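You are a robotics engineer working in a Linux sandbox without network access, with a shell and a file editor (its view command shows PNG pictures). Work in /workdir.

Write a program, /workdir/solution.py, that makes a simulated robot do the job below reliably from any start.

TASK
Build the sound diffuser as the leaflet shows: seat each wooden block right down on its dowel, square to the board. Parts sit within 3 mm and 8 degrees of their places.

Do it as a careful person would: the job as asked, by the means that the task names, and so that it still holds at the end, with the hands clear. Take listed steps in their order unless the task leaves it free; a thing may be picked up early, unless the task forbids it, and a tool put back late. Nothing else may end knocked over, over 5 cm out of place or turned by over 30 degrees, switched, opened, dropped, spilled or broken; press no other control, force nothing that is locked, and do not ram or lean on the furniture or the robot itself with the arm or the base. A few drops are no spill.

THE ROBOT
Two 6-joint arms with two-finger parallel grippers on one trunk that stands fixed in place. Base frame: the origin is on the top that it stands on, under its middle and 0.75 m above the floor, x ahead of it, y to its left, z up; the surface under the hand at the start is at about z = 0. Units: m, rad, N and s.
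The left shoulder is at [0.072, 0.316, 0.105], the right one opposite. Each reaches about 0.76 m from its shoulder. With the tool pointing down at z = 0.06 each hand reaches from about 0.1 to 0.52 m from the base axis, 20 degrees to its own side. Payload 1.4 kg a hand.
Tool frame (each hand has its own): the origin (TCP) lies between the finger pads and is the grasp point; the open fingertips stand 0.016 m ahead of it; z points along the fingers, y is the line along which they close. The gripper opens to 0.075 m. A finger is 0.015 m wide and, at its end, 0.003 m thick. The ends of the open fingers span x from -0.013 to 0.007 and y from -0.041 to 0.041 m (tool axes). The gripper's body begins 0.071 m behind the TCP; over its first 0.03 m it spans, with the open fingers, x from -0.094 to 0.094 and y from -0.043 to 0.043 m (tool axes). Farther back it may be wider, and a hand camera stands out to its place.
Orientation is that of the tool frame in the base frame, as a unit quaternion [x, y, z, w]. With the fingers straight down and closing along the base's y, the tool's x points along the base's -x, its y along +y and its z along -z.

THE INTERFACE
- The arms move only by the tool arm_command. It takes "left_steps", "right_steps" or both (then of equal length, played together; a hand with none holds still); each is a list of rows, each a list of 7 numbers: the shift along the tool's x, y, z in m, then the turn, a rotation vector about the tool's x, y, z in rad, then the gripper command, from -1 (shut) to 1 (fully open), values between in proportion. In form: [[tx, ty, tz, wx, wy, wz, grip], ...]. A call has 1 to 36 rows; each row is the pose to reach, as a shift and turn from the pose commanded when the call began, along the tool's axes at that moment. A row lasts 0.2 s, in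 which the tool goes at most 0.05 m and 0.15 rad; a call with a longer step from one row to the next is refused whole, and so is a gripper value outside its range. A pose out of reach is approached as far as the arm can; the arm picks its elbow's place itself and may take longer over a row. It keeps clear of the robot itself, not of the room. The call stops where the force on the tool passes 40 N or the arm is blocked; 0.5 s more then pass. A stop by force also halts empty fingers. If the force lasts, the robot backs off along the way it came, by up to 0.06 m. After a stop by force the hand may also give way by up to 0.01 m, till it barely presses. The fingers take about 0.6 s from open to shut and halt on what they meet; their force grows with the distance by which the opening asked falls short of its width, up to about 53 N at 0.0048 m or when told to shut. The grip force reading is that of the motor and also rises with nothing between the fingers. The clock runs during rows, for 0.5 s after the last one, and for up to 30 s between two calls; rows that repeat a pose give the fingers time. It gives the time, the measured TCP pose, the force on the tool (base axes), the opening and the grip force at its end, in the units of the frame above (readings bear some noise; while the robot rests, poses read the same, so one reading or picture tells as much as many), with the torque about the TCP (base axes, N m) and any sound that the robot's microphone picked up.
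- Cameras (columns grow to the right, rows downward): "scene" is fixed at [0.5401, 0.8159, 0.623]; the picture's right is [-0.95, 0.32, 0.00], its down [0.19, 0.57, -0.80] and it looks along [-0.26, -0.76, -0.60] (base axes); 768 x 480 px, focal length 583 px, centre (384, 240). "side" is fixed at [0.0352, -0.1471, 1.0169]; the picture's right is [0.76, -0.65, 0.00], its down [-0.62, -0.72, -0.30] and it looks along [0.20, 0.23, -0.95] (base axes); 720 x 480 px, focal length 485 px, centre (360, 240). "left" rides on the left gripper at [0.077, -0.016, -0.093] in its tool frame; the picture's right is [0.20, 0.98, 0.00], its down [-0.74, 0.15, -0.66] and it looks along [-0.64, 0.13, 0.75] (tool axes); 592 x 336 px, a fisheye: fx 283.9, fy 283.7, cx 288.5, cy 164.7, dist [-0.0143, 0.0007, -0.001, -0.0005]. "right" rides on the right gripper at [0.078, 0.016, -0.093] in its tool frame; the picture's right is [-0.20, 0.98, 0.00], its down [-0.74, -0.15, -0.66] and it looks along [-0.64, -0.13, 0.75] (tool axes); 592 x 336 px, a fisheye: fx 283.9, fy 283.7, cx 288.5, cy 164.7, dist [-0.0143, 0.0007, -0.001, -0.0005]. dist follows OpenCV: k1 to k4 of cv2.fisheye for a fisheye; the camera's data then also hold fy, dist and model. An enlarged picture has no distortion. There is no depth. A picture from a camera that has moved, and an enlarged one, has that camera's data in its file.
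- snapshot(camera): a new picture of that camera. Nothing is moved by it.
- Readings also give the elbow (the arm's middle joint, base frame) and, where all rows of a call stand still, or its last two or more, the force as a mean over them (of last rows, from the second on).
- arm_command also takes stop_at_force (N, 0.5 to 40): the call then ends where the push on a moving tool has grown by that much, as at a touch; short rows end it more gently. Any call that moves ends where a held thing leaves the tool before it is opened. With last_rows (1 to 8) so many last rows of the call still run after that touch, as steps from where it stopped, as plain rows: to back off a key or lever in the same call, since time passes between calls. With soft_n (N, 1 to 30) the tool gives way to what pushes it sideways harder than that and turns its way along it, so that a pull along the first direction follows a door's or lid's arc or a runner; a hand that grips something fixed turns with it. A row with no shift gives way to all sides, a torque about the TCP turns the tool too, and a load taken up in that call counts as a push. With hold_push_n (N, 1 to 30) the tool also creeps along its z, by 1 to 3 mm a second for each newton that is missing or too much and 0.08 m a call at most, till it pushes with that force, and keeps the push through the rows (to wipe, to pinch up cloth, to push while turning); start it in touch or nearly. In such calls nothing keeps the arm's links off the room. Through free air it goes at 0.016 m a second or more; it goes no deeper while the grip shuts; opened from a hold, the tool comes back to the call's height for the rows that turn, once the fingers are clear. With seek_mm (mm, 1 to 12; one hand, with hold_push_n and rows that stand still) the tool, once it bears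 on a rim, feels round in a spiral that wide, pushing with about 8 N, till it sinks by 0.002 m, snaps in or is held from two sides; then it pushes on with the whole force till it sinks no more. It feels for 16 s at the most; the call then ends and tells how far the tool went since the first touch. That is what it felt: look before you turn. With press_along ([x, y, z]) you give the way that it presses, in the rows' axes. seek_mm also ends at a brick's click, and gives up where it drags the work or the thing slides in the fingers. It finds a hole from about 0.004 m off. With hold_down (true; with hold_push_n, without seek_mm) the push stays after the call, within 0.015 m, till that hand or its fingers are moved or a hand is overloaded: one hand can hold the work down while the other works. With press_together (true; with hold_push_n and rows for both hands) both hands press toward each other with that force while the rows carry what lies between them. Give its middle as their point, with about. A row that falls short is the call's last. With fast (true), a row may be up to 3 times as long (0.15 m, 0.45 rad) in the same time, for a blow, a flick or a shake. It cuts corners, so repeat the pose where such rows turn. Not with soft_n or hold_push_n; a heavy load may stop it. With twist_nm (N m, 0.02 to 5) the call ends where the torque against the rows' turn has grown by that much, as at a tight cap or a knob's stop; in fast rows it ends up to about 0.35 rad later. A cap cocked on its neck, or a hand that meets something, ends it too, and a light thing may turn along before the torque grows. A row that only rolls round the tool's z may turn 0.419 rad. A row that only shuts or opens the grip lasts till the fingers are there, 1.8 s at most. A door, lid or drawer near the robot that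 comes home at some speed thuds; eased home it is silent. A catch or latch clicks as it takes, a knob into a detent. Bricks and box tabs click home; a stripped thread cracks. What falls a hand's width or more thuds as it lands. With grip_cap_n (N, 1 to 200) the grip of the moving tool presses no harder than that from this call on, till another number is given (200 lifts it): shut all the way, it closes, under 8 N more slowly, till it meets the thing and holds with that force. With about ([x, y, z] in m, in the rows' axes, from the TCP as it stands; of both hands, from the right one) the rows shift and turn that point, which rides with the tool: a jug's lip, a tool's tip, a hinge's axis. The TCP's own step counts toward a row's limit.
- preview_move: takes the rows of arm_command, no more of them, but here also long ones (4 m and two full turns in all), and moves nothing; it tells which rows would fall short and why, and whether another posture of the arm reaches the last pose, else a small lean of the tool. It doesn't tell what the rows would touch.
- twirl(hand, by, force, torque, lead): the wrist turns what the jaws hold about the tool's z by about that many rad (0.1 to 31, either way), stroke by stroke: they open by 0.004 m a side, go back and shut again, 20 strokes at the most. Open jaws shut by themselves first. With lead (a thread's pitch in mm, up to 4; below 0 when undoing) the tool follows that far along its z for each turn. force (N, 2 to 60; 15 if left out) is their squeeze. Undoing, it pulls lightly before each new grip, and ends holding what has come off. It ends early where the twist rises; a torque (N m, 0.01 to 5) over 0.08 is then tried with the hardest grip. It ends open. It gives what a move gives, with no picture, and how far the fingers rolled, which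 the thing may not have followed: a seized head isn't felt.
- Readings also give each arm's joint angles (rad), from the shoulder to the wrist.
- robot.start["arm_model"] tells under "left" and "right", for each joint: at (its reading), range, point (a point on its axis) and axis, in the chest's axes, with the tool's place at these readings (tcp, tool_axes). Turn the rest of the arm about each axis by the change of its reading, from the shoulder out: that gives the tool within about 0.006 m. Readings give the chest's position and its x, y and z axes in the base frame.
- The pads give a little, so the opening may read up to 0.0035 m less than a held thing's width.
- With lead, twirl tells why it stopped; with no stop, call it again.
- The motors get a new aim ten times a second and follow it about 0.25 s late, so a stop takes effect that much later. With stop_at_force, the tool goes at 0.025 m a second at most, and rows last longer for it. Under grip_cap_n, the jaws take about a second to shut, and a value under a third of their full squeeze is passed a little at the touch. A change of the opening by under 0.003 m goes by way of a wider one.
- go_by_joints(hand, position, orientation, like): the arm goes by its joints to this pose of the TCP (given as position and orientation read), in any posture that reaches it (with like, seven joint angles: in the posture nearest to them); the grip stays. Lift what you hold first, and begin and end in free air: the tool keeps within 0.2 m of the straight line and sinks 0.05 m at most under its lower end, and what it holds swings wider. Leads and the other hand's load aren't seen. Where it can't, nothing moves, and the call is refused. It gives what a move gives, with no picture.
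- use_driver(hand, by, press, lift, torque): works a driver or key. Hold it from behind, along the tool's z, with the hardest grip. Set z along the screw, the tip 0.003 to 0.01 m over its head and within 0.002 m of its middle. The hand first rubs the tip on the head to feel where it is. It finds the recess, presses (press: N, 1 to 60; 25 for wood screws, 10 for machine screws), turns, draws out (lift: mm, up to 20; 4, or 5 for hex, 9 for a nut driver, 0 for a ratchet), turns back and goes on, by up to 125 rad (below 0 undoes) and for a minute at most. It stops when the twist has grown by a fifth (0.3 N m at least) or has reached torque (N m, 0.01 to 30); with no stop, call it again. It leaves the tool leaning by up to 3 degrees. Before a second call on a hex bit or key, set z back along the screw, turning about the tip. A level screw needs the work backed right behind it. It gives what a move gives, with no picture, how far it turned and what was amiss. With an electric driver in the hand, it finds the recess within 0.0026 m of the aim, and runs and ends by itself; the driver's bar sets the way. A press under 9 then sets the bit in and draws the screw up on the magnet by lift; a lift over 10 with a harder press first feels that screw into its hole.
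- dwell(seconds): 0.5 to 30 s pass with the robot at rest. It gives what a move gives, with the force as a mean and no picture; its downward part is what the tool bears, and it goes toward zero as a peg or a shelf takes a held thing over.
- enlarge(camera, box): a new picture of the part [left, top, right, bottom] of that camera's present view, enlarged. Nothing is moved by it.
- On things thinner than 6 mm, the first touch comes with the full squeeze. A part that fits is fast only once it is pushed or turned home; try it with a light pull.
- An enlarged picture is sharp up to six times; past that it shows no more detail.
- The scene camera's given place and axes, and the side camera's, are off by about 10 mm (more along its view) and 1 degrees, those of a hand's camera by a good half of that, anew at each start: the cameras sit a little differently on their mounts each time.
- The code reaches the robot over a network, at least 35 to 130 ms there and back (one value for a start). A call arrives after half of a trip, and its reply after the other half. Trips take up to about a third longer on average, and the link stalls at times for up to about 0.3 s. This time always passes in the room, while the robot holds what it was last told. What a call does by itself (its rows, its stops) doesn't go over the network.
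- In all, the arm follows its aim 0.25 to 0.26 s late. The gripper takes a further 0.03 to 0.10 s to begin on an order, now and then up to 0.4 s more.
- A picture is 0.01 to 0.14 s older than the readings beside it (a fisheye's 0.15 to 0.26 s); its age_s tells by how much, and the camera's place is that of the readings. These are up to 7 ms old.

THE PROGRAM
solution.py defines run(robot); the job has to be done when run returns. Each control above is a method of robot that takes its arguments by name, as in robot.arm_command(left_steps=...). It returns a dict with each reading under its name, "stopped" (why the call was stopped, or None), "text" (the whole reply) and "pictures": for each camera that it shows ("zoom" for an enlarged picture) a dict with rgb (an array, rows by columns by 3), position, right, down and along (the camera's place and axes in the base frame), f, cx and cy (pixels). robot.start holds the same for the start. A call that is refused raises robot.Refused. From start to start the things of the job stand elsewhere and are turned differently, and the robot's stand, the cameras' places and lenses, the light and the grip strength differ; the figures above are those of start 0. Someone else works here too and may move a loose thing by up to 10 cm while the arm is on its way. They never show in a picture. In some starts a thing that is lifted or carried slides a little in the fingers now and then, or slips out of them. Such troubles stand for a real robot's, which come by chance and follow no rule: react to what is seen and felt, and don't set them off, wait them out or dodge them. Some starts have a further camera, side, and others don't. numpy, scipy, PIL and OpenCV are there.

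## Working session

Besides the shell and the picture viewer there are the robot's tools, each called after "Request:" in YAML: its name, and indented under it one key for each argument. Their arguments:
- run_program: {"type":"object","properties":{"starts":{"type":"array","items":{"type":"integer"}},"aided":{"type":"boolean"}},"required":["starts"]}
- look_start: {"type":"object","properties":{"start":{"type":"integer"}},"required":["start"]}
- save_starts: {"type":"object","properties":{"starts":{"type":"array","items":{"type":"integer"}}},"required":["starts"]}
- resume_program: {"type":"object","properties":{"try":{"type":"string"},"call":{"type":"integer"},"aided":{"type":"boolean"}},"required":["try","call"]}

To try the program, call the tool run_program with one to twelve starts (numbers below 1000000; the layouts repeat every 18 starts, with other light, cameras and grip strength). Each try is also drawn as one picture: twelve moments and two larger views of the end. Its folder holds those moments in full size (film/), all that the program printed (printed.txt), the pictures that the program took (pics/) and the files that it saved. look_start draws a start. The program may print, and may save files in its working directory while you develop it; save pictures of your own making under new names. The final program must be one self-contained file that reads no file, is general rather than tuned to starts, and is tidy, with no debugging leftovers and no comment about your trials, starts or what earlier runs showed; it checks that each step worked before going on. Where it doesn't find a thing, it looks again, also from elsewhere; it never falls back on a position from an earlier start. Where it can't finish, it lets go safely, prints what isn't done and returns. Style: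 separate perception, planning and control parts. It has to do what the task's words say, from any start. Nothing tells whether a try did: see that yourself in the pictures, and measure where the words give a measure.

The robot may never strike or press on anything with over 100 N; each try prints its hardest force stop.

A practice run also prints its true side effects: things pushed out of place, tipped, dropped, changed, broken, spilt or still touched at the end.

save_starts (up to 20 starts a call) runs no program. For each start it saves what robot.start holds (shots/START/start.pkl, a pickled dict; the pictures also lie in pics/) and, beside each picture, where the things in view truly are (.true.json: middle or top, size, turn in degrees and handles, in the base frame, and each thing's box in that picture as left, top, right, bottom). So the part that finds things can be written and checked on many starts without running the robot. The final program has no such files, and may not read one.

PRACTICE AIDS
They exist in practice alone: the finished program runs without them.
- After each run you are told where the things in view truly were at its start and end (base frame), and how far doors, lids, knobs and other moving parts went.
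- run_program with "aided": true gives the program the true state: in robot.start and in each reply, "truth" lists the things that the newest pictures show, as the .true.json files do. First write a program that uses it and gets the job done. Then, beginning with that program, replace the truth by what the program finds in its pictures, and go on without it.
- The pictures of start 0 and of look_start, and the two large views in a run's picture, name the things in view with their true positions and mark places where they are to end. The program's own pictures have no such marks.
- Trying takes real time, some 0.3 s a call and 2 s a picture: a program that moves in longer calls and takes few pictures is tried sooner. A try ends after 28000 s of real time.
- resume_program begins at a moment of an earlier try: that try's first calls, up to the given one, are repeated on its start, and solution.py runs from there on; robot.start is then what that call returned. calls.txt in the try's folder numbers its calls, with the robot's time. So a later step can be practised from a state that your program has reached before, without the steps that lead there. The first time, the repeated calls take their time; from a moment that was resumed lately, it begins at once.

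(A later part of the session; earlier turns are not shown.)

```bash
cd /workdir && cat parts/25_arm_model.py parts/30_finding.py
```

```text
# ======================================================================================
# The arms as models: joints, shape, and how the true tool differs from the one that is read
# ======================================================================================


class Linkage:
    """The six joints of one arm: a turret, three joints in an upright plane, a swivel and a roll."""

    MOVING = [0, 1, 3, 4, 5, 6]

    def __init__(self, model, chest):
        self.rest = np.array(model["at"])[self.MOVING]
        self.limits = np.array(model["range"])[self.MOVING]
        self.points = carry(chest, np.array(model["point"])[self.MOVING])
        self.axes = unit(np.array(model["axis"])[self.MOVING] @ chest[:3, :3].T)
        self.tool = chest @ frame_of(model["tool_axes"], model["tcp"])
        wrist = self.points[5] + self.axes[5] * ((self.points[4] - self.points[5]) @ self.axes[5])
        self.wrist = carry(inverse(self.tool), wrist)
        self.base = self.points[0, :2]
        self.shoulder = np.array([norm(self.points[1, :2] - self.base), self.points[1, 2]])
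        self.links = np.linalg.norm(np.diff([*self.points[1:4], wrist], axis=0), axis=1)
        at_rest = self.bends(self.tool)
        self.signs = np.sign(self.bends(self.forward(self.rest + 0.01)[0][0]) - at_rest)
        self.zeros = self.rest - self.signs * at_rest

    def forward(self, angles):
        """For each row of angles: the tool's pose, and a point on each joint's axis and that axis."""
        moved = frame(position=np.zeros((len(np.atleast_2d(angles)), 3)))
        points, axes = [], []
        for point, axis, change in zip(self.points, self.axes, np.atleast_2d(angles - self.rest).T):
            points.append(moved[:, :3, :3] @ point + moved[:, :3, 3])
            axes.append(moved[:, :3, :3] @ axis)
            rotation = turn(np.outer(change, axis))
            moved = moved @ frame(rotation, point - rotation @ point)
        return moved @ self.tool, np.stack(points, 1), np.stack(axes, 1)

    def bends(self, tools):
        """The joints' geometric angles; the elbow's is zero where the tool is out of reach."""
        upper, fore, hand = self.links
        x, y, z = (tools[..., :3, k] for k in range(3))
        wrist = tools[..., :3, 3] + tools[..., :3, :3] @ self.wrist
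        away = wrist[..., :2] - self.base
        turret = np.arctan2(away[..., 1], away[..., 0])
        cos, sin = np.cos(turret), np.sin(turret)
        pitch = np.arctan2(z[..., 0] * cos + z[..., 1] * sin, z[..., 2]) % (2 * np.pi)
        swivel = np.arcsin(np.clip(z[..., 1] * cos - z[..., 0] * sin, -1, 1))
        out = np.linalg.norm(away, axis=-1) - hand * np.sin(pitch) - self.shoulder[0]
        up = wrist[..., 2] - hand * np.cos(pitch) - self.shoulder[1]
        elbow = np.arccos(np.clip((out ** 2 + up ** 2 - upper ** 2 - fore ** 2) / (2 * upper * fore), -1, 1))
        shoulder = np.arctan2(out, up) - np.arctan2(fore * np.sin(elbow), upper + fore * np.cos(elbow))
        pivot = np.stack([np.cos(pitch) * cos, np.cos(pitch) * sin, -np.sin(pitch)], -1)
        roll = np.arctan2((pivot * y).sum(-1), (pivot * x).sum(-1))
        return np.stack([turret, shoulder, elbow, pitch - shoulder - elbow, swivel, roll], -1)

    def solve(self, tools):
        return self.bends(tools) * self.signs + self.zeros

    def slack(self, angles):
        """How many radians a posture is from the nearest end of a joint, or from a stretched elbow."""
        ends = np.minimum(angles - self.limits[:, 0], self.limits[:, 1] - angles).min(-1)
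        bends = (angles - self.zeros) * self.signs
        return np.minimum(ends, np.minimum((bends[..., 2] - 0.3) / 2, 1.2 - np.abs(bends[..., 4])))


def gripper_balls(opening, side):
    """Balls (x, y, z, radius) in the tool frame that cover the fingers, the gripper and its camera."""
    balls = []
    for z in (0.014, 0.008, 0.0, -0.01, -0.022, -0.036, -0.052, -0.068):
        radius = np.interp(z, (-0.07, -0.04, -0.012, TIP), (0.031, 0.019, 0.0074, 0.004)) / 2
        ends = -0.004 - 0.84 * (TIP - z) + radius, 0.0065 - radius
        for x in np.linspace(*ends, 2 + int((ends[1] - ends[0]) / (0.008 + 1.5 * radius))):
            balls += [(x, sign * (opening / 2 + radius), z, radius) for sign in (-1, 1)]
    balls += [(x, y, -0.087, 0.017) for x in (-0.078, -0.05, -0.023, 0.004) for y in (-0.04, -0.014, 0.014, 0.04)]
    balls += [(x, -0.01 * side, -0.12, 0.014) for x in (0.01, 0.035, 0.06)]
    balls += [(0.089, -0.017 * side, -0.112, 0.027), (-0.044, 0, -0.13, 0.042), (-0.044, 0, -0.18, 0.06)]
    return np.array(balls)


def balls_along(starts, ends, count, radius):
    points = starts[:, None] + np.linspace(0, 1, count)[:, None] * (ends - starts)[:, None]
    return np.concatenate([points, np.full(points.shape[:2] + (1,), radius)], -1)


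class Calibration:
    """Learns from located pictures where the tool truly is when the joints read given angles.

    The difference is put down to offsets and sag of the joints, to the place of the arm's base and of
    the camera, and to a small remainder that holds only near the last picture.
    """

    SPREADS = np.r_[np.radians([1.2, 1.2, 1.2, 3, 3, 3]), np.radians([2, 2, 3, 3]),
                    [0.01] * 3, np.radians([1] * 3), [0.0015] * 3, np.radians([0.7] * 3),
                    [0.0008] * 3, np.radians([0.2] * 3)]
    PICTURE_NOISE = doubt(0.0003, 0.08)

    def __init__(self, linkage):
        self.linkage = linkage
        self.causes = np.zeros(len(self.SPREADS))
        self.covariance = np.diag(self.SPREADS ** 2)
        self.last_angles = linkage.rest

    def effects(self, angles):
        """For each row of angles: the tool's twist for a unit of each cause."""
        tools, points, axes = self.linkage.forward(angles)
        tcp = tools[:, None, :3, 3]
        base_axes, tool_axes = np.broadcast_to(np.eye(3), (len(tools), 3, 3)), transposed(tools[:, :3, :3])

        def slide(along):
            return np.concatenate([along, 0 * along], -1)

        def swing(about, at):
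            return np.concatenate([np.cross(about, tcp - at), about], -1)

        joints = swing(axes, points)
        sag = joints[:, 1:5] * joints[:, 1:5, 2:3]
        return transposed(np.concatenate([joints, sag, slide(base_axes), swing(base_axes, points[:, :1]),
                                          slide(tool_axes), swing(tool_axes, tcp),
                                          slide(base_axes), swing(base_axes, tcp)], 1))

    def error(self, angles):
        return (self.effects(angles) @ self.causes).reshape(np.shape(angles))

    def true(self, read):
        return nudged(read, self.error(self.linkage.solve(read)))

    def read(self, true):
        """What has to be read for the tool to be truly there."""
        read = true
        for _ in range(3):
            read = nudged(true, -self.error(self.linkage.solve(read)))
        return read

    def arrive(self, angles):
        """Let the remainder fade with the way from the last picture, and give the tool's covariance."""
        kept = np.exp(-norm(angles - self.last_angles) / 0.8 - 0.05)
        fade = np.r_[np.ones(len(self.causes) - 6), [kept] * 6]
        self.causes *= fade
        self.covariance = self.covariance * np.outer(fade, fade) + np.diag((1 - fade ** 2) * self.SPREADS ** 2)
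        self.last_angles = angles
        effects = self.effects(angles)[0]
        return effects @ self.covariance @ effects.T + self.PICTURE_NOISE

    def learn(self, before, after, twist):
        """Take in that a picture moved the tool by this twist and narrowed its covariance."""
        gain = self.covariance @ self.effects(self.last_angles)[0].T @ np.linalg.inv(before)
        self.causes += gain @ twist
        self.covariance -= gain @ (before - after) @ gain.T

# ======================================================================================
# Perception: finding the board, the blocks and the fingers
# ======================================================================================

# Brightness, red over green and green over blue, as logarithms and against the bare table:
# the usual value and its spread.
COLOURS = {"table": ((-0.05, 0.00, 0.00), (0.16, 0.030, 0.045)),
           "shade": ((-0.55, 0.02, 0.02), (0.28, 0.045, 0.060)),
           "board": ((-0.35, -0.16, -0.26), (0.28, 0.030, 0.040)),
           "strip": ((-0.25, 0.81, -0.15), (0.30, 0.150, 0.060)),
           "short top": ((0.42, -0.08, -0.02), (0.15, 0.050, 0.055)),
           "short side": ((-0.72, 0.07, 0.16), (0.28, 0.040, 0.080)),
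           "medium top": ((-0.10, 0.32, 0.47), (0.20, 0.065, 0.160)),
           "medium side": ((-1.15, 0.47, 0.74), (0.33, 0.070, 0.180)),
           "long top": ((-0.25, -0.63, -0.24), (0.30, 0.120, 0.045)),
           "long side": ((-1.25, -0.55, -0.14), (0.30, 0.140, 0.080)),
           "longest top": ((-0.55, 0.14, -0.04), (0.20, 0.050, 0.050)),
           "longest side": ((-1.55, 0.27, 0.14), (0.28, 0.060, 0.085))}
WORK_AREA = (-0.04, 0.68, -0.66, 0.70)
STANDING = doubt([0.01, 0.01, 1e-5], [1e-3, 1e-3, 10])


def table_grid(step, area=WORK_AREA):
    x, y = np.meshgrid(np.arange(area[0], area[1], step), np.arange(area[2], area[3], step), indexing="ij")
    return np.stack([x, y, np.zeros_like(x)], -1)


def tones(view):
    logs = np.log(cv2.GaussianBlur(np.float32(view.rgb), (0, 0), 0.8) + 4)
    return np.dstack([logs.mean(2), logs[..., 0] - logs[..., 1], logs[..., 1] - logs[..., 2]])


def table_tone(views):
    """The colour of the bare table to one camera."""
    found = [np.array([[4.7, 0.27, 0.3]])]
    for view in views:
        pixels = view.project(table_grid(0.01, (0.06, 0.48, -0.36, 0.40)))
        values = sample(tones(view), pixels[view.shows(pixels)])
        found.append(values[(np.abs(values - [4.8, 0.27, 0.33]) < [0.9, 0.17, 0.22]).all(1)])
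    return np.median(np.vstack(found), axis=0)


def classify(view, table):
    """Give the view, for every material, a picture of how likely each pixel shows it (0 to 255)."""
    values = (tones(view) - table).astype(np.float32)
    odds = {}
    for name, (usual, spread) in COLOURS.items():
        distance = (((values - np.float32(usual)) / np.float32(spread)) ** 2).sum(2)
        odds[name] = (1 + distance / 6) ** -4.5 / np.float32(np.prod(spread)) ** 0.5
    total = sum(odds.values()) + 0.03
    odds["table"] = odds["table"] + odds["shade"]
    odds.update({kind: odds[kind + " top"] + odds[kind + " side"] for kind in LENGTHS})
    view.colours = {name: np.uint8(255 * odds[name] / total) for name in ("table", "board", "strip", "short top", *LENGTHS)}
    view.colours["dark"] = np.uint8(255 * np.clip(-0.6 - 2.5 * values[..., 0], 0, 1))


def likelihood(view, material, points):
    pixels = view.project(points)
    return sample(view.colours[material], pixels) / 255 * view.shows(pixels, 0)


def align(view, bodies, span, others=()):
    """Turn the view by up to `span` radians to where most of the bodies' edges meet the picture's."""
    logs = np.log(view.smooth + 15)
    gx, gy = cv2.Sobel(logs, -1, 1, 0) / 8, cv2.Sobel(logs, -1, 0, 1) / 8
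    doubled = np.dstack([(gx * gx - gy * gy).sum(2), (2 * gx * gy).sum(2)])
    size = np.linalg.norm(doubled, axis=2, keepdims=True) + 1e-9
    doubled *= np.minimum(np.sqrt(size), 0.08) / size
    for reach, count in ((span, 17), (span / 5, 9)):
        edges = Edges(view, bodies, others, spacing=10)
        if len(edges.owner) < 10:
            return
        points, _, normals = edges.seen()
        wanted = np.column_stack([normals[:, 0] ** 2 - normals[:, 1] ** 2, 2 * normals[:, 0] * normals[:, 1]])
        angles = np.linspace(-reach, reach, count)
        field = cv2.GaussianBlur(doubled, (0, 0), max(1.0, 0.6 * view.f * (angles[1] - angles[0])))
        turns = turn(list(itertools.product(angles, angles, angles[::2])))
        scores = [(sample(field, view.pixels(view.local(points) @ some)) * wanted).sum((1, 2))
                  for some in np.array_split(turns, 6)]
        view.pose = view.pose @ frame(turns[np.concatenate(scores).argmax()])


def find_board(view):
    """The board's pose by this view's own camera data; or None."""
    view.pose = view.given.copy()
    places = table_grid(0.006, (0.15, 0.58, -0.42, 0.45)).reshape(-1, 1, 3)
    ticks = np.arange(-2, 3) * PITCH
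    ring = [[*xy, 0] for t in (-0.09, 0.09) for s in (-0.12, 0.12) for xy in ((s, t), (t, s))]
    marks = (("board", 1.0, [[x, y, BOARD_TOP] for x in ticks for y in ticks]),
             ("board", -0.5, ring),
             ("strip", 0.3, [[STRIP[0] + 0.004, y, BOARD_TOP] for y in ticks[1:4]]),
             ("short top", 0.3, [[*xy, DOWEL_TOP] for xy in CELLS.values()]))
    scores = sum(weight * likelihood(view, material, places + points).mean(1) for material, weight, points in marks)
    for _ in range(3):
        place = places[scores.argmax()]
        if scores.max() < 0.25:
            break
        scores[np.linalg.norm(places - place, axis=2)[:, 0] < 0.03] = 0
        for yaw in (0.0, -0.2, 0.2):
            board = Board(upright(place[0], yaw))
            view.pose = view.given.copy()
            align(view, [board], 0.012 / norm(view.eye - place))
            edges = fit(view, [board], {board: doubt(0.02, 5)}, reaches=(12, 8, 6, 4, 2.5))
            board.pose, view.pose = view.given @ inverse(view.pose) @ board.pose, view.given.copy()
            count, share = edges.support()
            if count > 0.6 * edges.total[0] and share > 0.72 and lean_of(board.pose) < 0.17:
                return board.pose
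    return None


def colour_share(view, block, others):
    """How much of the block's faces shows its colour, over the points that nothing hides."""
    eye = carry(inverse(block.pose), view.eye)
    points, weights = [], []
    for axis, sign in itertools.product(range(3), (-1, 1)):
        facing = (sign * eye[axis] - block.half[axis]) / norm(eye)
        if facing > 0:
            face = np.array(list(itertools.product([sign], *[(-0.7, -0.25, 0.25, 0.7)] * 2)))
            points.append(np.roll(face, axis, axis=1) * block.half)
            weights.append(np.full(16, facing))
    if not points:
        return 0.0
    points, weights = carry(block.pose, np.vstack(points)), np.concatenate(weights)
    weights *= view.shows(view.project(points))
    for other in others:
        weights *= ~other.hides(view.eye, points)
    return float(likelihood(view, block.kind, points) @ weights / max(weights.sum(), 1e-6))


def outline_contrast(view, half, rotation, places):
    """For a box at each of many places: how much the colour changes across its edges."""
    eye = (view.eye - places.mean(0)) @ rotation
    points, tangents, _ = box_outline(half, eye, 0.014 / norm(eye)) @ rotation.T
    across = 0.003 * unit(np.cross(tangents, points + places.mean(0) - view.eye))
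    sides = [view.project(places[:, None] + points + sign * across) for sign in (-1, 1)]
    change = np.log((sample(view.smooth, sides[0]) + 12) / (sample(view.smooth, sides[1]) + 12))
    return (np.minimum(np.linalg.norm(change, axis=2), 0.45) * view.shows(sides[0])).mean(1) / 0.45


def block_guesses(view, kind, known, lying):
    """Likely poses of a block of this kind on the table that the known bodies leave unexplained."""
    shape = Block(kind, frame(turn([0, np.pi / 2 * lying, 0])))
    extent = np.abs(shape.pose[:3, :3]) @ shape.half
    places = table_grid(0.004).reshape(-1, 3) + UP * extent[2]
    places = places[likelihood(view, kind, places + UP * extent[2]) > 0.3]
    places = places[np.linalg.norm(places - view.eye, axis=1) < 0.003 * view.f]
    for body in known:
        places = places[~body.hides(view.eye, places + UP * extent[2], 0.001)]
    probes = np.array([[x, y, extent[2]] for x in (-0.011, 0.011) for y in (-0.011, 0.011)] + [[0, 0, 0]])
    colour = likelihood(view, kind, places[:, None] + probes).mean(1)
    places, colour = places[colour > 0.4], colour[colour > 0.4]
    guesses = []
    tiles = np.floor(places[:, :2] / 0.05) @ [1000, 1]
    for tile in np.unique(tiles):
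        here = tiles == tile
        for yaw in np.radians(np.arange(0, 180 if lying else 90, 9)):
            rotation = turn(UP * yaw) @ shape.pose[:3, :3]
            scores = outline_contrast(view, shape.half, rotation, places[here]) * np.sqrt(colour[here])
            guesses.append((scores.max(), frame(rotation, places[here][scores.argmax()])))
    return [(score, Block(kind, pose)) for score, pose in guesses if score > 0.33]


def evidence(view, block, others):
    """The share of the block's outline in sight, the share of that which is there, and its colour share."""
    edges = Edges(view, [block], others, spacing=4)
    if len(edges.owner) < 12:
        return 0.0, 0.0, 0.0
    edges.search(3)
    count, share = edges.support(tolerance=1.5)
    return count / edges.total[0], share, colour_share(view, block, others)


def table_round(view, block, others):
    """How much of what shows round a block is the table."""
    ways = np.linspace(0, 2 * np.pi, 24, endpoint=False)
    radius = norm((np.abs(block.pose[:3, :3]) @ block.half)[:2]) + 0.005
    points = block.pose[:3, 3] * [1, 1, 0] + radius * np.column_stack([np.cos(ways), np.sin(ways), 0 * ways])
    clear = view.shows(view.project(points))
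    for body in [block, *others]:
        clear &= ~body.hides(view.eye, points)
    return float(likelihood(view, "table", points)[clear].mean()) if clear.sum() > 3 else 1.0


def find_blocks(view, known, kinds=tuple(LENGTHS), lying=False):
    """The blocks on the table that a located view shows besides the known bodies."""
    guesses = sorted((guess for kind in kinds for guess in block_guesses(view, kind, known, lying)),
                     key=lambda guess: -guess[0])
    found, tried = [], []
    for _, block in guesses:
        others = list(known) + found
        place = block.pose[:3, 3].copy()
        if (sum(kind == block.kind and norm(place - at) < 0.015 for kind, at in tried) >= 2
                or any(body.hides(view.eye, place[None] * [1, 1, 2], -0.002)[0] for body in others)):
            continue
        tried.append((block.kind, place))
        size = view.f * WIDTH / norm(place - view.eye)
        fit(view, [block], {block: STANDING}, others, (np.clip(size / 8, 3, 14), np.clip(size / 16, 3, 7), 2.5))
        in_sight, share, colour = evidence(view, block, others)
        if (in_sight > 0.55 and share > 0.7 and colour > 0.5 and table_round(view, block, others) > 0.3
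                and not any(overlap(block, body) for body in others)):
            found.append(block)
    return found


def overlap(block, body):
    return box_distance(*body.boxes[0], carry(block.pose, box_skin(block.half * 0.8))).min() < 0


def find_slide(view, block, pinch, others):
    """Where a held block is now if it has slid between the pads, as it does mostly downward; else None."""
    down = unit(np.cross(pinch[:3, 1], np.cross(-UP, pinch[:3, 1])))
    edges = Edges(view, [block], others, spacing=8)
    points, _, normals = edges.seen()
    across = np.abs(edges.placed()[1] @ pinch[:3, 1]) > 0.7  # only such edges tell much about a slide
    weights = np.where(across, 1.0, 0.5)
    for other in others:
        weights *= ~other.hides(view.eye, points + 0.012 * down)
    if weights[across].sum() < 5:
        return None
    slides = np.array(list(itertools.product(np.arange(-8, 9) * 0.0007, np.arange(-5, 24) * 0.0007,
                                             np.radians(np.arange(-12, 13) * 0.8))))
    twists = slides @ block_diag([np.cross(down, pinch[:3, 1]), down], pinch[:3, 1])
    moves = nudged(pinch, twists) @ inverse(pinch)
    pixels = view.project(carry(moves, points))
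    logs = np.log(view.smooth + 12)
    change = np.linalg.norm(sample(logs, pixels + 1.6 * normals) - sample(logs, pixels - 1.6 * normals), axis=2)
    wooden = sample(np.maximum(view.colours[block.kind], view.colours["dark"]), pixels - 2.5 * normals) / 255
    contrast = np.where(view.shows(pixels), np.tanh(change / 0.35) * (0.3 + 0.7 * wooden) + 0.5 * (wooden - 1), 0.5)
    unusual = np.abs(slides[:, 0]) / 0.05 + np.maximum(-slides[:, 1], 0) / 0.05 + np.abs(slides[:, 2]) / 1.2
    scores = contrast @ weights / weights.sum() - unusual
    still = (np.abs(slides) < [0.001, 0.001, 0.02]).all(1)
    return moves[scores.argmax()] @ block.pose if scores.max() > scores[still].max() + 0.04 else None


class Fingers:
    """The outline of the two fingers as their hand's camera sees them, in the tool frame."""

    # x, y beyond half the opening, z
    OUTER = np.array([[0.0057, 0.0029, 0.0153], [0.0057, 0.0074, -0.0112], [0.0057, 0.0188, -0.0392]])
    INNER = np.array([[-0.0043, -0.0001, 0.0143], [-0.0333, 0.0008, -0.0192]])
    END = np.array([[0.0046, 0.0005, 0.0157], [0.0046, 0.0025, 0.0157]])
    ROOT = np.array([[0.0057, 0.033, -0.072], [0.0057, 0.002, -0.072], [-0.09, 0.033, -0.072], [-0.09, 0.002, -0.072]])

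    def __init__(self, opening):
        self.opening, self.pose = opening, np.eye(4)

    def on_side(self, points, side):
        return (points + [0, self.opening / 2, 0]) * [1, side, 1]

    def outline(self, eye, pixel):
        lines = ((self.OUTER[:2], 7), (self.OUTER[1:], 7), (self.INNER, 9), (self.END, 3))
        parts = []
        for side, (ends, count) in itertools.product((1, -1), lines):
            start, end = self.on_side(ends, side)
            parts += [[start + (end - start) * (k + 0.5) / count, unit(end - start), np.zeros(3)] for k in range(count)]
        return np.array(parts).transpose(1, 0, 2)

    def hides(self, eye, points, grow=0.0):
        return np.zeros(len(points), bool)

    def mask_in(self, view, mount, margin):
        """Leave the gripper out of its own camera's picture."""
        pieces = [self.on_side(np.vstack(rows), side) for side in (1, -1)
                  for rows in ((self.OUTER[:2], self.INNER, self.END), (self.OUTER[1:], self.INNER[1:], self.ROOT))]
        pieces.append(np.array(list(itertools.product((0.02, -0.1), (-0.06, 0.06), (-0.071, -0.16)))))
        for piece in pieces:
            view.mask(carry(inverse(mount), piece), margin * view.f / 0.11)


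def find_mount(pictures, mount, opening):
    """The hand camera's true place in the tool frame, from pictures of the same part of its view; or None.

    The fingers are the only dark thing that stays put, so the brightest of the pictures shows them best.
    """
    view = View({**pictures[0], "rgb": np.max([picture["rgb"] for picture in pictures], axis=0)})
    view.pose = mount
    fingers = Fingers(opening)
    points, _, _ = fingers.outline(None, None)
    pixels = view.project(points)
    inward = np.array([pixels[:26].mean(0)] * 26 + [pixels[26:].mean(0)] * 26) - pixels
    normals = unit(view.project(points + 1e-4 * fingers.outline(None, None)[1]) - pixels)[:, ::-1] * [1, -1]
    normals *= np.sign((normals * inward).sum(1))[:, None] * 0.0012 * view.f / 0.11
    steps = np.arange(-0.018, 0.0181, 0.0015)
    shifts = np.array(list(itertools.product(steps, repeat=3)))
    pixels = view.project(points + shifts[:, None])
    brightness = np.log(view.smooth.mean(2) + 10)
    contrast = np.clip(sample(brightness, pixels - normals) - sample(brightness, pixels + normals), -0.6, 0.6)
    fingers.pose = upright(shifts[contrast.mean(1).argmax()])
    edges = fit(view, [fingers], {fingers: doubt(0.005, 0.01)}, reaches=(4, 2.5))
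    return shifted(mount, -fingers.pose[:3, 3]) if edges.support()[1] > 0.75 else None
```

```bash
cd /workdir && cat parts/35_room.py parts/40_planning.py parts/45_choosing.py
```

```text
# ======================================================================================
# Perception: the room as a whole
# ======================================================================================

# The robot's own mast between the arms, as boxes: its foot and its pole.
MAST = ((upright([0, 0, 0.025]), np.array([0.045, 0.045, 0.025])),
        (upright([-0.03, 0, 0.3]), np.array([0.05, 0.025, 0.3])))


class Clutter:
    """Whatever else stands on the table: all the space through which no camera saw the bare table."""

    STEP, HEIGHT = 0.01, 0.15

    def __init__(self):
        self.places = table_grid(self.STEP)[:, :, None] + np.outer(np.arange(0.005, self.HEIGHT + 0.06, self.STEP), UP)
        self.free = self.places[..., 2] > self.HEIGHT
        self.field = None
        self.settle([])

    def carve(self, view):
        bare = cv2.erode(cv2.blur(view.colours["table"], (3, 3)), np.ones((3, 3)))
        pixels = view.project(self.places)
        self.free |= (sample(bare, pixels) > 127) & view.shows(pixels, 1)

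    def settle(self, bodies):
        """Leave out the known bodies and what would float, and measure the distances to the rest."""
        for body in bodies:
            near = box_distance(*body.boxes[0], self.places[:, :, 1]) < body.surround
            self.free |= near[..., None]
        standing = np.logical_and.accumulate(~self.free, axis=2)
        standing = ndimage.binary_opening(standing, np.ones((2, 2, 1), bool))
        self.field = (ndimage.distance_transform_edt(~standing) - ndimage.distance_transform_edt(standing)) * self.STEP

    def distance(self, points):
        at = (points - self.places[0, 0, 0]) / self.STEP
        above = np.maximum(points[..., 2] - self.places[0, 0, -1, 2], 0)
        return ndimage.map_coordinates(self.field, np.moveaxis(at, -1, 0), order=1, mode="nearest") + above


class Room:
    """The board and the blocks that no hand holds, kept up to date from pictures."""

    SUREST = doubt([0.0005, 0.0005, 0.0002], [0.2, 0.2, 0.6])

    def __init__(self):
        self.board, self.blocks, self.clutter = None, [], Clutter()

    def bodies(self, *without):
        return [body for body in [self.board, *self.blocks] if body is not None and body not in without]

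    def boxes(self, *without):
        return [box for body in self.bodies(*without) for box in body.boxes] + list(MAST)

    def loose(self, kind=None):
        return [block for block in self.blocks if block.cell is None and kind in (None, block.kind)]

    def seated(self):
        return {block.cell: block for block in self.blocks if block.cell is not None}

    def vague_distance(self, points):
        """How far points are from the clutter, and from where a lost block may now be."""
        distances = [box_distance(upright(block.pose[:3, 3] * [1, 1, 0]), np.array([0.12, 0.12, block.length]), points)
                     for block in self.blocks if block.lost]
        return np.min([self.clutter.distance(points)] + distances, axis=0)

    def locate(self, view, covariance, believed=None, reaches=(12, 7, 4, 2.5)):
        """Fit a view to the room, and the blocks with it. Gives the view's covariance, or None."""
        blocks = [block for block in self.blocks if not block.lost and view.shows(view.project(block.skin)).any()]
        former = {thing: thing.pose for thing in [view, *blocks]}
        free = {view: covariance, **{block: block.doubt for block in blocks}}
        edges = fit(view, [self.board, *blocks], free, reaches=reaches, believed=believed)
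        confirmed = 0
        for body in edges.bodies:
            count, share = edges.support(body)
            confirmed += count * (share > 0.6)
            if body is not self.board and (count < 8 or share <= 0.6):
                body.pose = former.pop(body)
        if confirmed < 12 or confirmed < 0.35 * len(edges.owner):
            for thing, pose in former.items():
                thing.pose = pose
            return None
        for block in blocks:
            if block in former:
                block.doubt = np.diag(np.minimum(np.diag(block.doubt), np.diag(edges.doubts[block] + self.SUREST)))
        return edges.doubts[view]

    def review(self, view):
        """Mark the blocks that a located view should show and does not, and look in it for all such."""
        for block in self.blocks:
            if view.f * WIDTH / norm(block.pose[:3, 3] - view.eye) > 16:
                in_sight, share, colour = evidence(view, block, self.bodies(block))
                if in_sight > 0.4 and share > 0.7 and colour > 0.4:
                    block.lost = False
                elif in_sight > 0.4 and share < (0.55 if colour < 0.15 else 0.35):
                    block.lost = True
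        lost = [block for block in self.blocks if block.lost]
        if lost:
            for block in find_blocks(view, self.bodies(*lost), {block.kind for block in lost}):
                same = [other for other in lost if other.kind == block.kind and other.lost]
                if same:
                    was = min(same, key=lambda other: norm(other.pose[:3, 3] - block.pose[:3, 3]))
                    was.pose, was.doubt, was.lost, was.cell = block.pose, block.doubt, False, None

    def missing(self):
        """The kinds of which fewer blocks are known than the leaflet uses."""
        known = [block.kind for block in self.blocks]
        return [kind for kind in LENGTHS if known.count(kind) < sum(row.count(kind) for row in PLAN)]

    def collect(self, views):
        """Find the blocks in located views, and keep those that the views together bear out best."""
        for view in views:
            self.blocks += find_blocks(view, self.bodies())
        for _ in range(2):
            for view in views:
                self.locate(view, doubt(0.002, 0.3), reaches=(6, 4, 2.5))
        credit = {block: sum(self.credit(view, block) for view in views) for block in self.blocks}
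        self.blocks = []
        for block in sorted(credit, key=credit.get, reverse=True):
            if credit[block] > 0 and block.kind in self.missing():
                self.blocks.append(block)
        for view in views:
            self.clutter.carve(view)
        self.clutter.settle(self.bodies())

    def credit(self, view, block):
        in_sight, share, colour = evidence(view, block, self.bodies(block))
        return in_sight * (share + min(colour, 0.6) - 0.9) * min(1.0, view.f * WIDTH / norm(block.top - view.eye) / 30)


# ======================================================================================
# Planning: grips, ways through the room, and places to look from
# ======================================================================================

PAD = np.array([-0.001, 0.0, 0.007])  # the middle of what the pads touch, in the tool frame
PAD_DEPTH = 0.009  # so far below a block's top the fingertips stay over the next shorter kind
TILTS = np.radians([-30, -20, -10, 0, 10, 18, 26, 34, 41, 47])
FINGERS_DOWN = np.diag([-1.0, 1.0, -1.0])
OPEN, AJAR = 0.058, 0.049
HOVER, LIFT = 0.05, 0.025
DOWEL_CLEAR = DOWEL_TOP - BOARD_TOP + 0.005  # so far above its seat a block passes over the dowel


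def pointing(position, heading, tilt):
    """The tool with its fingers down, then tilted so that their tips lead in the heading's direction."""
    return frame(turn(UP * heading) @ turn([0, -tilt, 0]) @ FINGERS_DOWN, position)


def grip_on(block, quarter, tilt):
    """The tool's pose in the block's frame."""
    return pointing(UP * (block.length / 2 - PAD_DEPTH), quarter * np.pi / 2, tilt) @ frame(position=-PAD)


def backed(tool, distance):
    return tool @ upright(-UP * distance)


def crowding(clearance, wanted):
    return (np.maximum(wanted - clearance, 0) / wanted) ** 2


class Space:
    """The room as one arm finds it, with a given opening and load."""

    def __init__(self, room, arm, opening, load=None, grip=None, without=(), other_balls=()):
        self.room, self.arm = room, arm
        self.shape = gripper_balls(opening, SIDES[arm.side])
        if load is not None:
            skin = carry(inverse(grip), box_skin(load.half))
            self.shape = np.vstack([self.shape, np.column_stack([skin, np.zeros(len(skin))])])
        self.boxes = room.boxes(load, *without)
        self.boxes += [(upright([*each.linkage.base, 0.07]), np.array([0.045, 0.045, 0.07])) for each in (arm, arm.other)]
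        self.boxes += [(upright(ball[:3]), np.full(3, 0.8 * ball[3])) for ball in other_balls if ball[3] > 0.025]

    def clearances(self, angles):
        """For each posture: the gap to the known things and the table, and the gap to the clutter."""
        tools, joints, _ = self.arm.linkage.forward(angles)
        tools = nudged(tools, self.arm.calibration.error(angles))
        forearm = balls_along(joints[:, 2], joints[:, 3], 5, 0.045)
        points = np.concatenate([carry(tools, self.shape[:, :3]), forearm[..., :3]], 1)
        radii = np.broadcast_to(np.r_[self.shape[:, 3], forearm[0, :, 3]], points.shape[:2])
        gaps = np.minimum(points[..., 2] - radii, 0.04)
        for pose, half in self.boxes:
            reach = np.abs(pose[:3, :3]) @ half + 0.04
            near = np.ones(gaps.shape, bool)
            for axis in range(3):
                near &= np.abs(points[..., axis] - pose[axis, 3]) < reach[axis] + radii
            if near.any():
                gaps[near] = np.minimum(gaps[near], box_distance(pose, half, points[near]) - radii[near])
        return gaps.min(1), (self.room.vague_distance(points) - radii).min(1)

    def postures(self, tools):
        return self.arm.linkage.solve(self.arm.calibration.read(tools))

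    def strain(self, tools, wanted=0.012, least=0.001):
        """How unwelcome each pose of the tool is; infinite where it cannot be taken."""
        angles = self.postures(tools.reshape(-1, 4, 4))
        slack = self.arm.linkage.slack(angles)
        strain = np.full(len(angles), np.inf)
        able = slack > 0.03
        if able.any():
            gap, clutter_gap = self.clearances(angles[able])
            strain[able] = np.where(gap < least, np.inf, 2 * crowding(slack[able], 0.15) + 2 * crowding(gap, wanted)
                                    + np.minimum(crowding(clutter_gap, 0.015), 6))
        return strain.reshape(tools.shape[:-2])

    def toll(self, start, end, length, least):
        gap, clutter_gap = self.clearances(start + np.outer(np.linspace(0, 1, int(length / 0.012) + 3), end - start))
        if gap.min() < least:
            return np.inf
        return length * (25 * crowding(gap, 0.022).mean() + 6 * crowding(clutter_gap, 0.02).mean())

    def waypoints(self, ends):
        """Free postures above the two ends of a way, and some all round."""
        chance = np.random.default_rng(0)
        found = []
        for tool in nudged(self.arm.linkage.forward(ends)[0], self.arm.calibration.error(ends)):
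            outward = unit(np.r_[tool[:2, 3] - self.arm.linkage.base, 0])
            twists = [np.r_[UP * rise, np.cross(outward, UP) * tilt]
                      for rise in (0.03, 0.06, 0.09, 0.12, 0.15) for tilt in (0, 0.25, 0.5)]
            twists += [np.r_[chance.uniform([-0.07, -0.07, 0.01], [0.07, 0.07, 0.16]),
                             np.cross(outward, UP) * chance.uniform(0, 0.6)] for _ in range(16)]
            found.append(self.postures(nudged(tool, np.array(twists))))
        found.append(self.postures(np.array([
            pointing([*self.arm.linkage.base + out * np.array([np.cos(way), np.sin(way)]), height], way, 0.65)
            for way in np.arange(-1.6, 1.7, 0.4) for out, height in ((0.24, 0.27), (0.36, 0.25))])))
        found = np.vstack(found)
        found = found[self.arm.linkage.slack(found) > 0.04]
        return found[self.clearances(found)[0] > 0.008]

    def route(self, start, goal):
        """Postures that lead from one to the other, straight in the joints between them; or None."""
        ends = np.array([start, goal])
        least = min(0.005, self.clearances(ends)[0].min() - 0.001)
        nodes = np.vstack([ends, self.waypoints(ends)])
        lengths = np.linalg.norm((nodes[:, None] - nodes) * [0.35, 0.35, 0.3, 0.2, 0.15, 0.1], axis=2)
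        costs, tried = 1.3 * lengths + 0.08, np.zeros(lengths.shape, bool)
        for attempt in range(400):
            usable = np.where(tried | (attempt % 80 < 79), costs, np.inf)
            totals, previous = dijkstra(usable, indices=1, return_predecessors=True)
            if np.isinf(totals[0]):
                continue
            path = [0]
            while path[-1] != 1:
                path.append(previous[path[-1]])
            untried = [(a, b) for a, b in zip(path, path[1:]) if not tried[a, b]]
            if not untried:
                return nodes[path]
            for a, b in untried:
                tried[a, b] = tried[b, a] = True
                costs[a, b] = costs[b, a] = lengths[a, b] + 0.05 + self.toll(nodes[a], nodes[b], lengths[a, b], least)
        return None


def high_postures(arm):
    """A spread of postures well above the table, on the arm's own side, with the camera looking down."""
    linkage = arm.linkage
    angles = np.random.default_rng(0).uniform(*(linkage.limits + [0.12, -0.12]).T, (60000, 6))
    tools = np.concatenate([linkage.forward(some)[0] for some in np.array_split(angles, 12)])
    x, y, z = tools[:, :3, 3].T
    out = np.linalg.norm(tools[:, :2, 3] - linkage.base, axis=1)
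    return angles[(x > 0.14) & (x < 0.42) & (y * SIDES[arm.side] > 0) & (out > 0.16) & (out < 0.4) & (z > 0.18)
                  & (z < 0.33) & (tools[:, 2, 2] < -0.35) & ((tools @ arm.mount)[:, 2, 2] < -0.3)
                  & (linkage.slack(angles) > 0.1) & (np.abs(angles[:, 0]) < 1.7)]


def viewpoints(room, arm, points, count, need=None):
    """Postures from which the hand's camera together sees the points best, and what need is left."""
    need = np.ones(len(points)) if need is None else need.copy()
    gap, clutter_gap = Space(room, arm, OPEN).clearances(arm.lookouts)
    angles = arm.lookouts[(gap > 0.035) & (clutter_gap > 0.03)]
    cameras = nudged(arm.linkage.forward(angles)[0], arm.calibration.error(angles)) @ arm.mount
    local = carry(inverse(cameras), points)
    distance = np.linalg.norm(local, axis=2)
    steep = (cameras[:, None, 2, 3] - points[:, 2]) / distance
    worth = arm.blank.shows(arm.blank.pixels(local), 20) * steep * np.minimum(0.33 / distance, 1)
    worth *= np.exp(-0.04 * np.linalg.norm(angles - arm.angles, axis=1))[:, None]
    chosen = []
    for _ in range(min(count, len(angles))):
        best = (worth @ need).argmax()
        chosen.append(angles[best])
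        need *= 1 - 0.75 * worth[best]
        worth[np.linalg.norm(cameras[:, :3, 3] - cameras[best, :3, 3], axis=1) < 0.05] = 0
    return chosen, need


# ======================================================================================
# Planning: which block goes where next, and in which hand
# ======================================================================================

DETOUR = 5.0  # the strain that is worth setting a block down and gripping it anew


def gap_to(block, poses, others):
    """The gap between a block at each of these poses and the nearest of some other blocks."""
    points = carry(poses, box_skin(block.half))
    return np.min([box_distance(other.pose, other.half, points).min(1) for other in others]
                  + [np.ones(len(poses))], axis=0)


def way_in(room, block, cell):
    """Three shifts from a seat: a roomy gate, a stop beside the neighbours, and a stop right over it.

    The block comes down a little aside, away from its neighbours, as low as they let it.
    """
    seat = room.board.seat(cell, block.length)
    neighbours = [other for other in room.blocks if other is not block and norm(other.pose[:2, 3] - seat[:2, 3]) < 0.09]
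    rises = np.arange(DOWEL_CLEAR, 0.13, 0.005)
    options = []
    for x, y in itertools.product((-1, 0, 1), repeat=2):
        aside = seat[:3, :3] @ [x, y, 0]
        near, far = (gap_to(block, shifted(seat, np.outer(rises, UP) + size * aside), neighbours) for size in (0.004, 0.012))
        stop = max(np.flatnonzero(near < 0.0045), default=-1) + 1
        roomy = [(k, 0.012) for k in range(stop + 3, len(rises)) if (far[stop:] > 0.0045).all() and far[k] > 0.011]
        roomy += [(k, 0.004) for k in range(stop + 3, len(rises)) if near[k] > 0.011]
        if roomy:
            gate, size = min(roomy)
            options.append((3 * stop + gate + 0.1 * norm(aside), rises[gate] * UP + size * aside,
                            rises[stop] * UP + 0.004 * aside, rises[stop] * UP))
    return min(options, key=lambda option: option[0])[1:]


class Move:
    """One block taken by one hand and set down again, on a cell of the board or on the table."""

    def __init__(self, strain, arm, block, grip, goal, cell=None, key=None):
        self.strain, self.arm, self.block, self.grip = strain, arm, block, grip
        self.goal, self.cell, self.key = goal, cell, key


class Chooser:
    """Weighs grips for taking and for setting down. Strains come as arrays by tilt and quarter turn."""

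    def __init__(self, room, arms):
        self.room, self.arms = room, arms
        self.barred = set()

    @staticmethod
    def tools(block, pose):
        return pose @ np.array([[grip_on(block, quarter, tilt) for quarter in range(4)] for tilt in TILTS])

    def at_table(self, arm, block, pose, without=()):
        tools = self.tools(block, pose)
        stops = [tools, backed(tools, HOVER / 2), backed(tools, HOVER), shifted(tools, UP * LIFT)]
        strain = Space(self.room, arm, OPEN, without=(block, *without)).strain(np.array(stops)).max(0)
        return strain + 0.5 * ((TILTS[:, None] - 0.3) / 0.4) ** 2

    def taking(self, arm, block, without=()):
        strain = self.at_table(arm, block, block.pose, without)
        for side, barred, tilt, quarter in self.barred:
            if side == arm.side and barred is block:
                strain[tilt, quarter] = np.inf
        return strain

    def seating(self, arm, block, cell):
        tools = self.tools(block, self.room.board.seat(cell, block.length))
        stops = [tools, backed(tools, HOVER / 2)] + [shifted(tools, shift) for shift in way_in(self.room, block, cell)]
        strain = Space(self.room, arm, AJAR, without=(block,)).strain(np.array(stops), wanted=0.009).max(0)
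        return strain + 0.5 * ((TILTS[:, None] - 0.3) / 0.4) ** 2

    @staticmethod
    def join(arm, block, taking, setting, goal, cell=None):
        """The least strained move with one tilt at both ends."""
        total = taking.min(1) + setting.min(1)
        tilt = total.argmin()
        quarter = taking[tilt].argmin()
        goal = goal @ upright(np.zeros(3), (setting[tilt].argmin() - quarter) * np.pi / 2)
        return Move(total[tilt], arm, block, grip_on(block, quarter, TILTS[tilt]), goal, cell,
                    (arm.side, block, tilt, quarter))

    def next_move(self, kind):
        """A move that seats a block of this kind or gets one nearer to that; or None."""
        blocks = [block for block in self.room.loose(kind) if not block.lost]
        cells = [cell for cell in CELLS if PLAN[cell[0]][cell[1]] == kind and cell not in self.room.seated()]
        if not blocks:
            return None
        taking = {(arm, block): self.taking(arm, block) for arm in self.arms for block in blocks}
        seating = {(arm, cell): self.seating(arm, blocks[0], cell) for arm in self.arms for cell in cells}
        moves = {(block, cell): min((self.join(arm, block, taking[arm, block], seating[arm, cell],
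                                               self.room.board.seat(cell, block.length), cell) for arm in self.arms),
                                    key=lambda move: move.strain) for block in blocks for cell in cells}
        pairs = min((list(zip(blocks, order)) for order in itertools.permutations(cells)),
                    key=lambda pairs: sum(min(moves[pair].strain, 2 * DETOUR) for pair in pairs))
        pairs.sort(key=lambda pair: (moves[pair].strain > DETOUR, pair[1][0]))
        for block, cell in pairs:
            options = [moves[block, cell]]
            if options[0].strain > DETOUR:
                options += self.relays(block, taking, {arm: seating[arm, cell] for arm in self.arms})
            best = min(options, key=lambda move: move.strain)
            if np.isfinite(best.strain):
                return best
        return self.making_room([block for block in blocks
                                 if all(np.isinf(taking[arm, block].min()) for arm in self.arms)])

    def spots(self, block, near, count):
        """Poses of the block on free parts of the table, a spread of those nearest to a place."""
        places = table_grid(0.02, (0.10, 0.46, -0.45, 0.55)).reshape(-1, 3) + UP * 0.02
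        boxes = self.room.boxes(block)
        gaps = np.min([box_distance(*box, places) for box in boxes] + [self.room.clutter.distance(places)], axis=0)
        worth = np.where(gaps > 0.045, 3 * np.minimum(gaps, 0.08) - np.linalg.norm(places[:, :2] - near, axis=1), -np.inf)
        found = []
        while len(found) < count and np.isfinite(worth.max()):
            place = places[worth.argmax()]
            worth[np.linalg.norm(places - place, axis=1) < 0.05] = -np.inf
            found += [upright([*place[:2], block.length / 2], yaw) for yaw in (0, np.pi / 4)]
        return found

    def setting_down(self, arm):
        """A move that stands the held block on the table as it is gripped; or None."""
        block, space = arm.held, Space(self.room, arm, OPEN)
        goals = np.array([spot @ upright(np.zeros(3), quarter * np.pi / 2) for quarter in range(4)
                          for spot in self.spots(block, (arm.pose[:2, 3] + arm.linkage.base) / 2 + [0.05, 0], 32)])
        if not len(goals):
            return None
        tools = goals @ arm.grip
        strain = space.strain(np.array([tools, backed(tools, HOVER), shifted(tools, UP * LIFT)])).max(0)
        strain += np.linalg.norm(goals[:, :2, 3] - arm.pose[:2, 3], axis=1)
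        return Move(strain.min(), arm, block, arm.grip, goals[strain.argmin()]) if np.isfinite(strain.min()) else None

    def relays(self, block, taking, seating):
        """Moves to spots on the table from which a hand can then seat the block."""
        moves = []
        for spot in self.spots(block, np.array([0.24, 0.0]), 16):
            there = {arm: self.at_table(arm, block, spot) for arm in self.arms}
            onward = min((there[arm].min(1) + seating[arm].min(1)).min() for arm in self.arms)
            for arm in self.arms:
                moves.append(self.join(arm, block, taking[arm, block], there[arm], spot))
                moves[-1].strain += onward + 2.0
        return moves

    def making_room(self, blocks):
        """A move that takes a loose block out of the way of one that cannot be gripped; or None."""
        moves = []
        for block, other in itertools.product(blocks, self.room.loose()):
            if other is block or other.lost or norm(other.pose[:2, 3] - block.pose[:2, 3]) > 0.18:
                continue
            freed = min(self.taking(arm, block, (other,)).min() for arm in self.arms)
            if np.isinf(freed):
                continue
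            for arm in self.arms:
                taking = self.taking(arm, other)
                for spot in self.spots(other, arm.linkage.base + [0.25, 0], 24) if np.isfinite(taking.min()) else []:
                    if norm(spot[:2, 3] - block.pose[:2, 3]) > 0.16:
                        moves.append(self.join(arm, other, taking, self.at_table(arm, other, spot), spot))
                        moves[-1].strain += freed
        return min((move for move in moves if np.isfinite(move.strain)), key=lambda move: move.strain, default=None)
```

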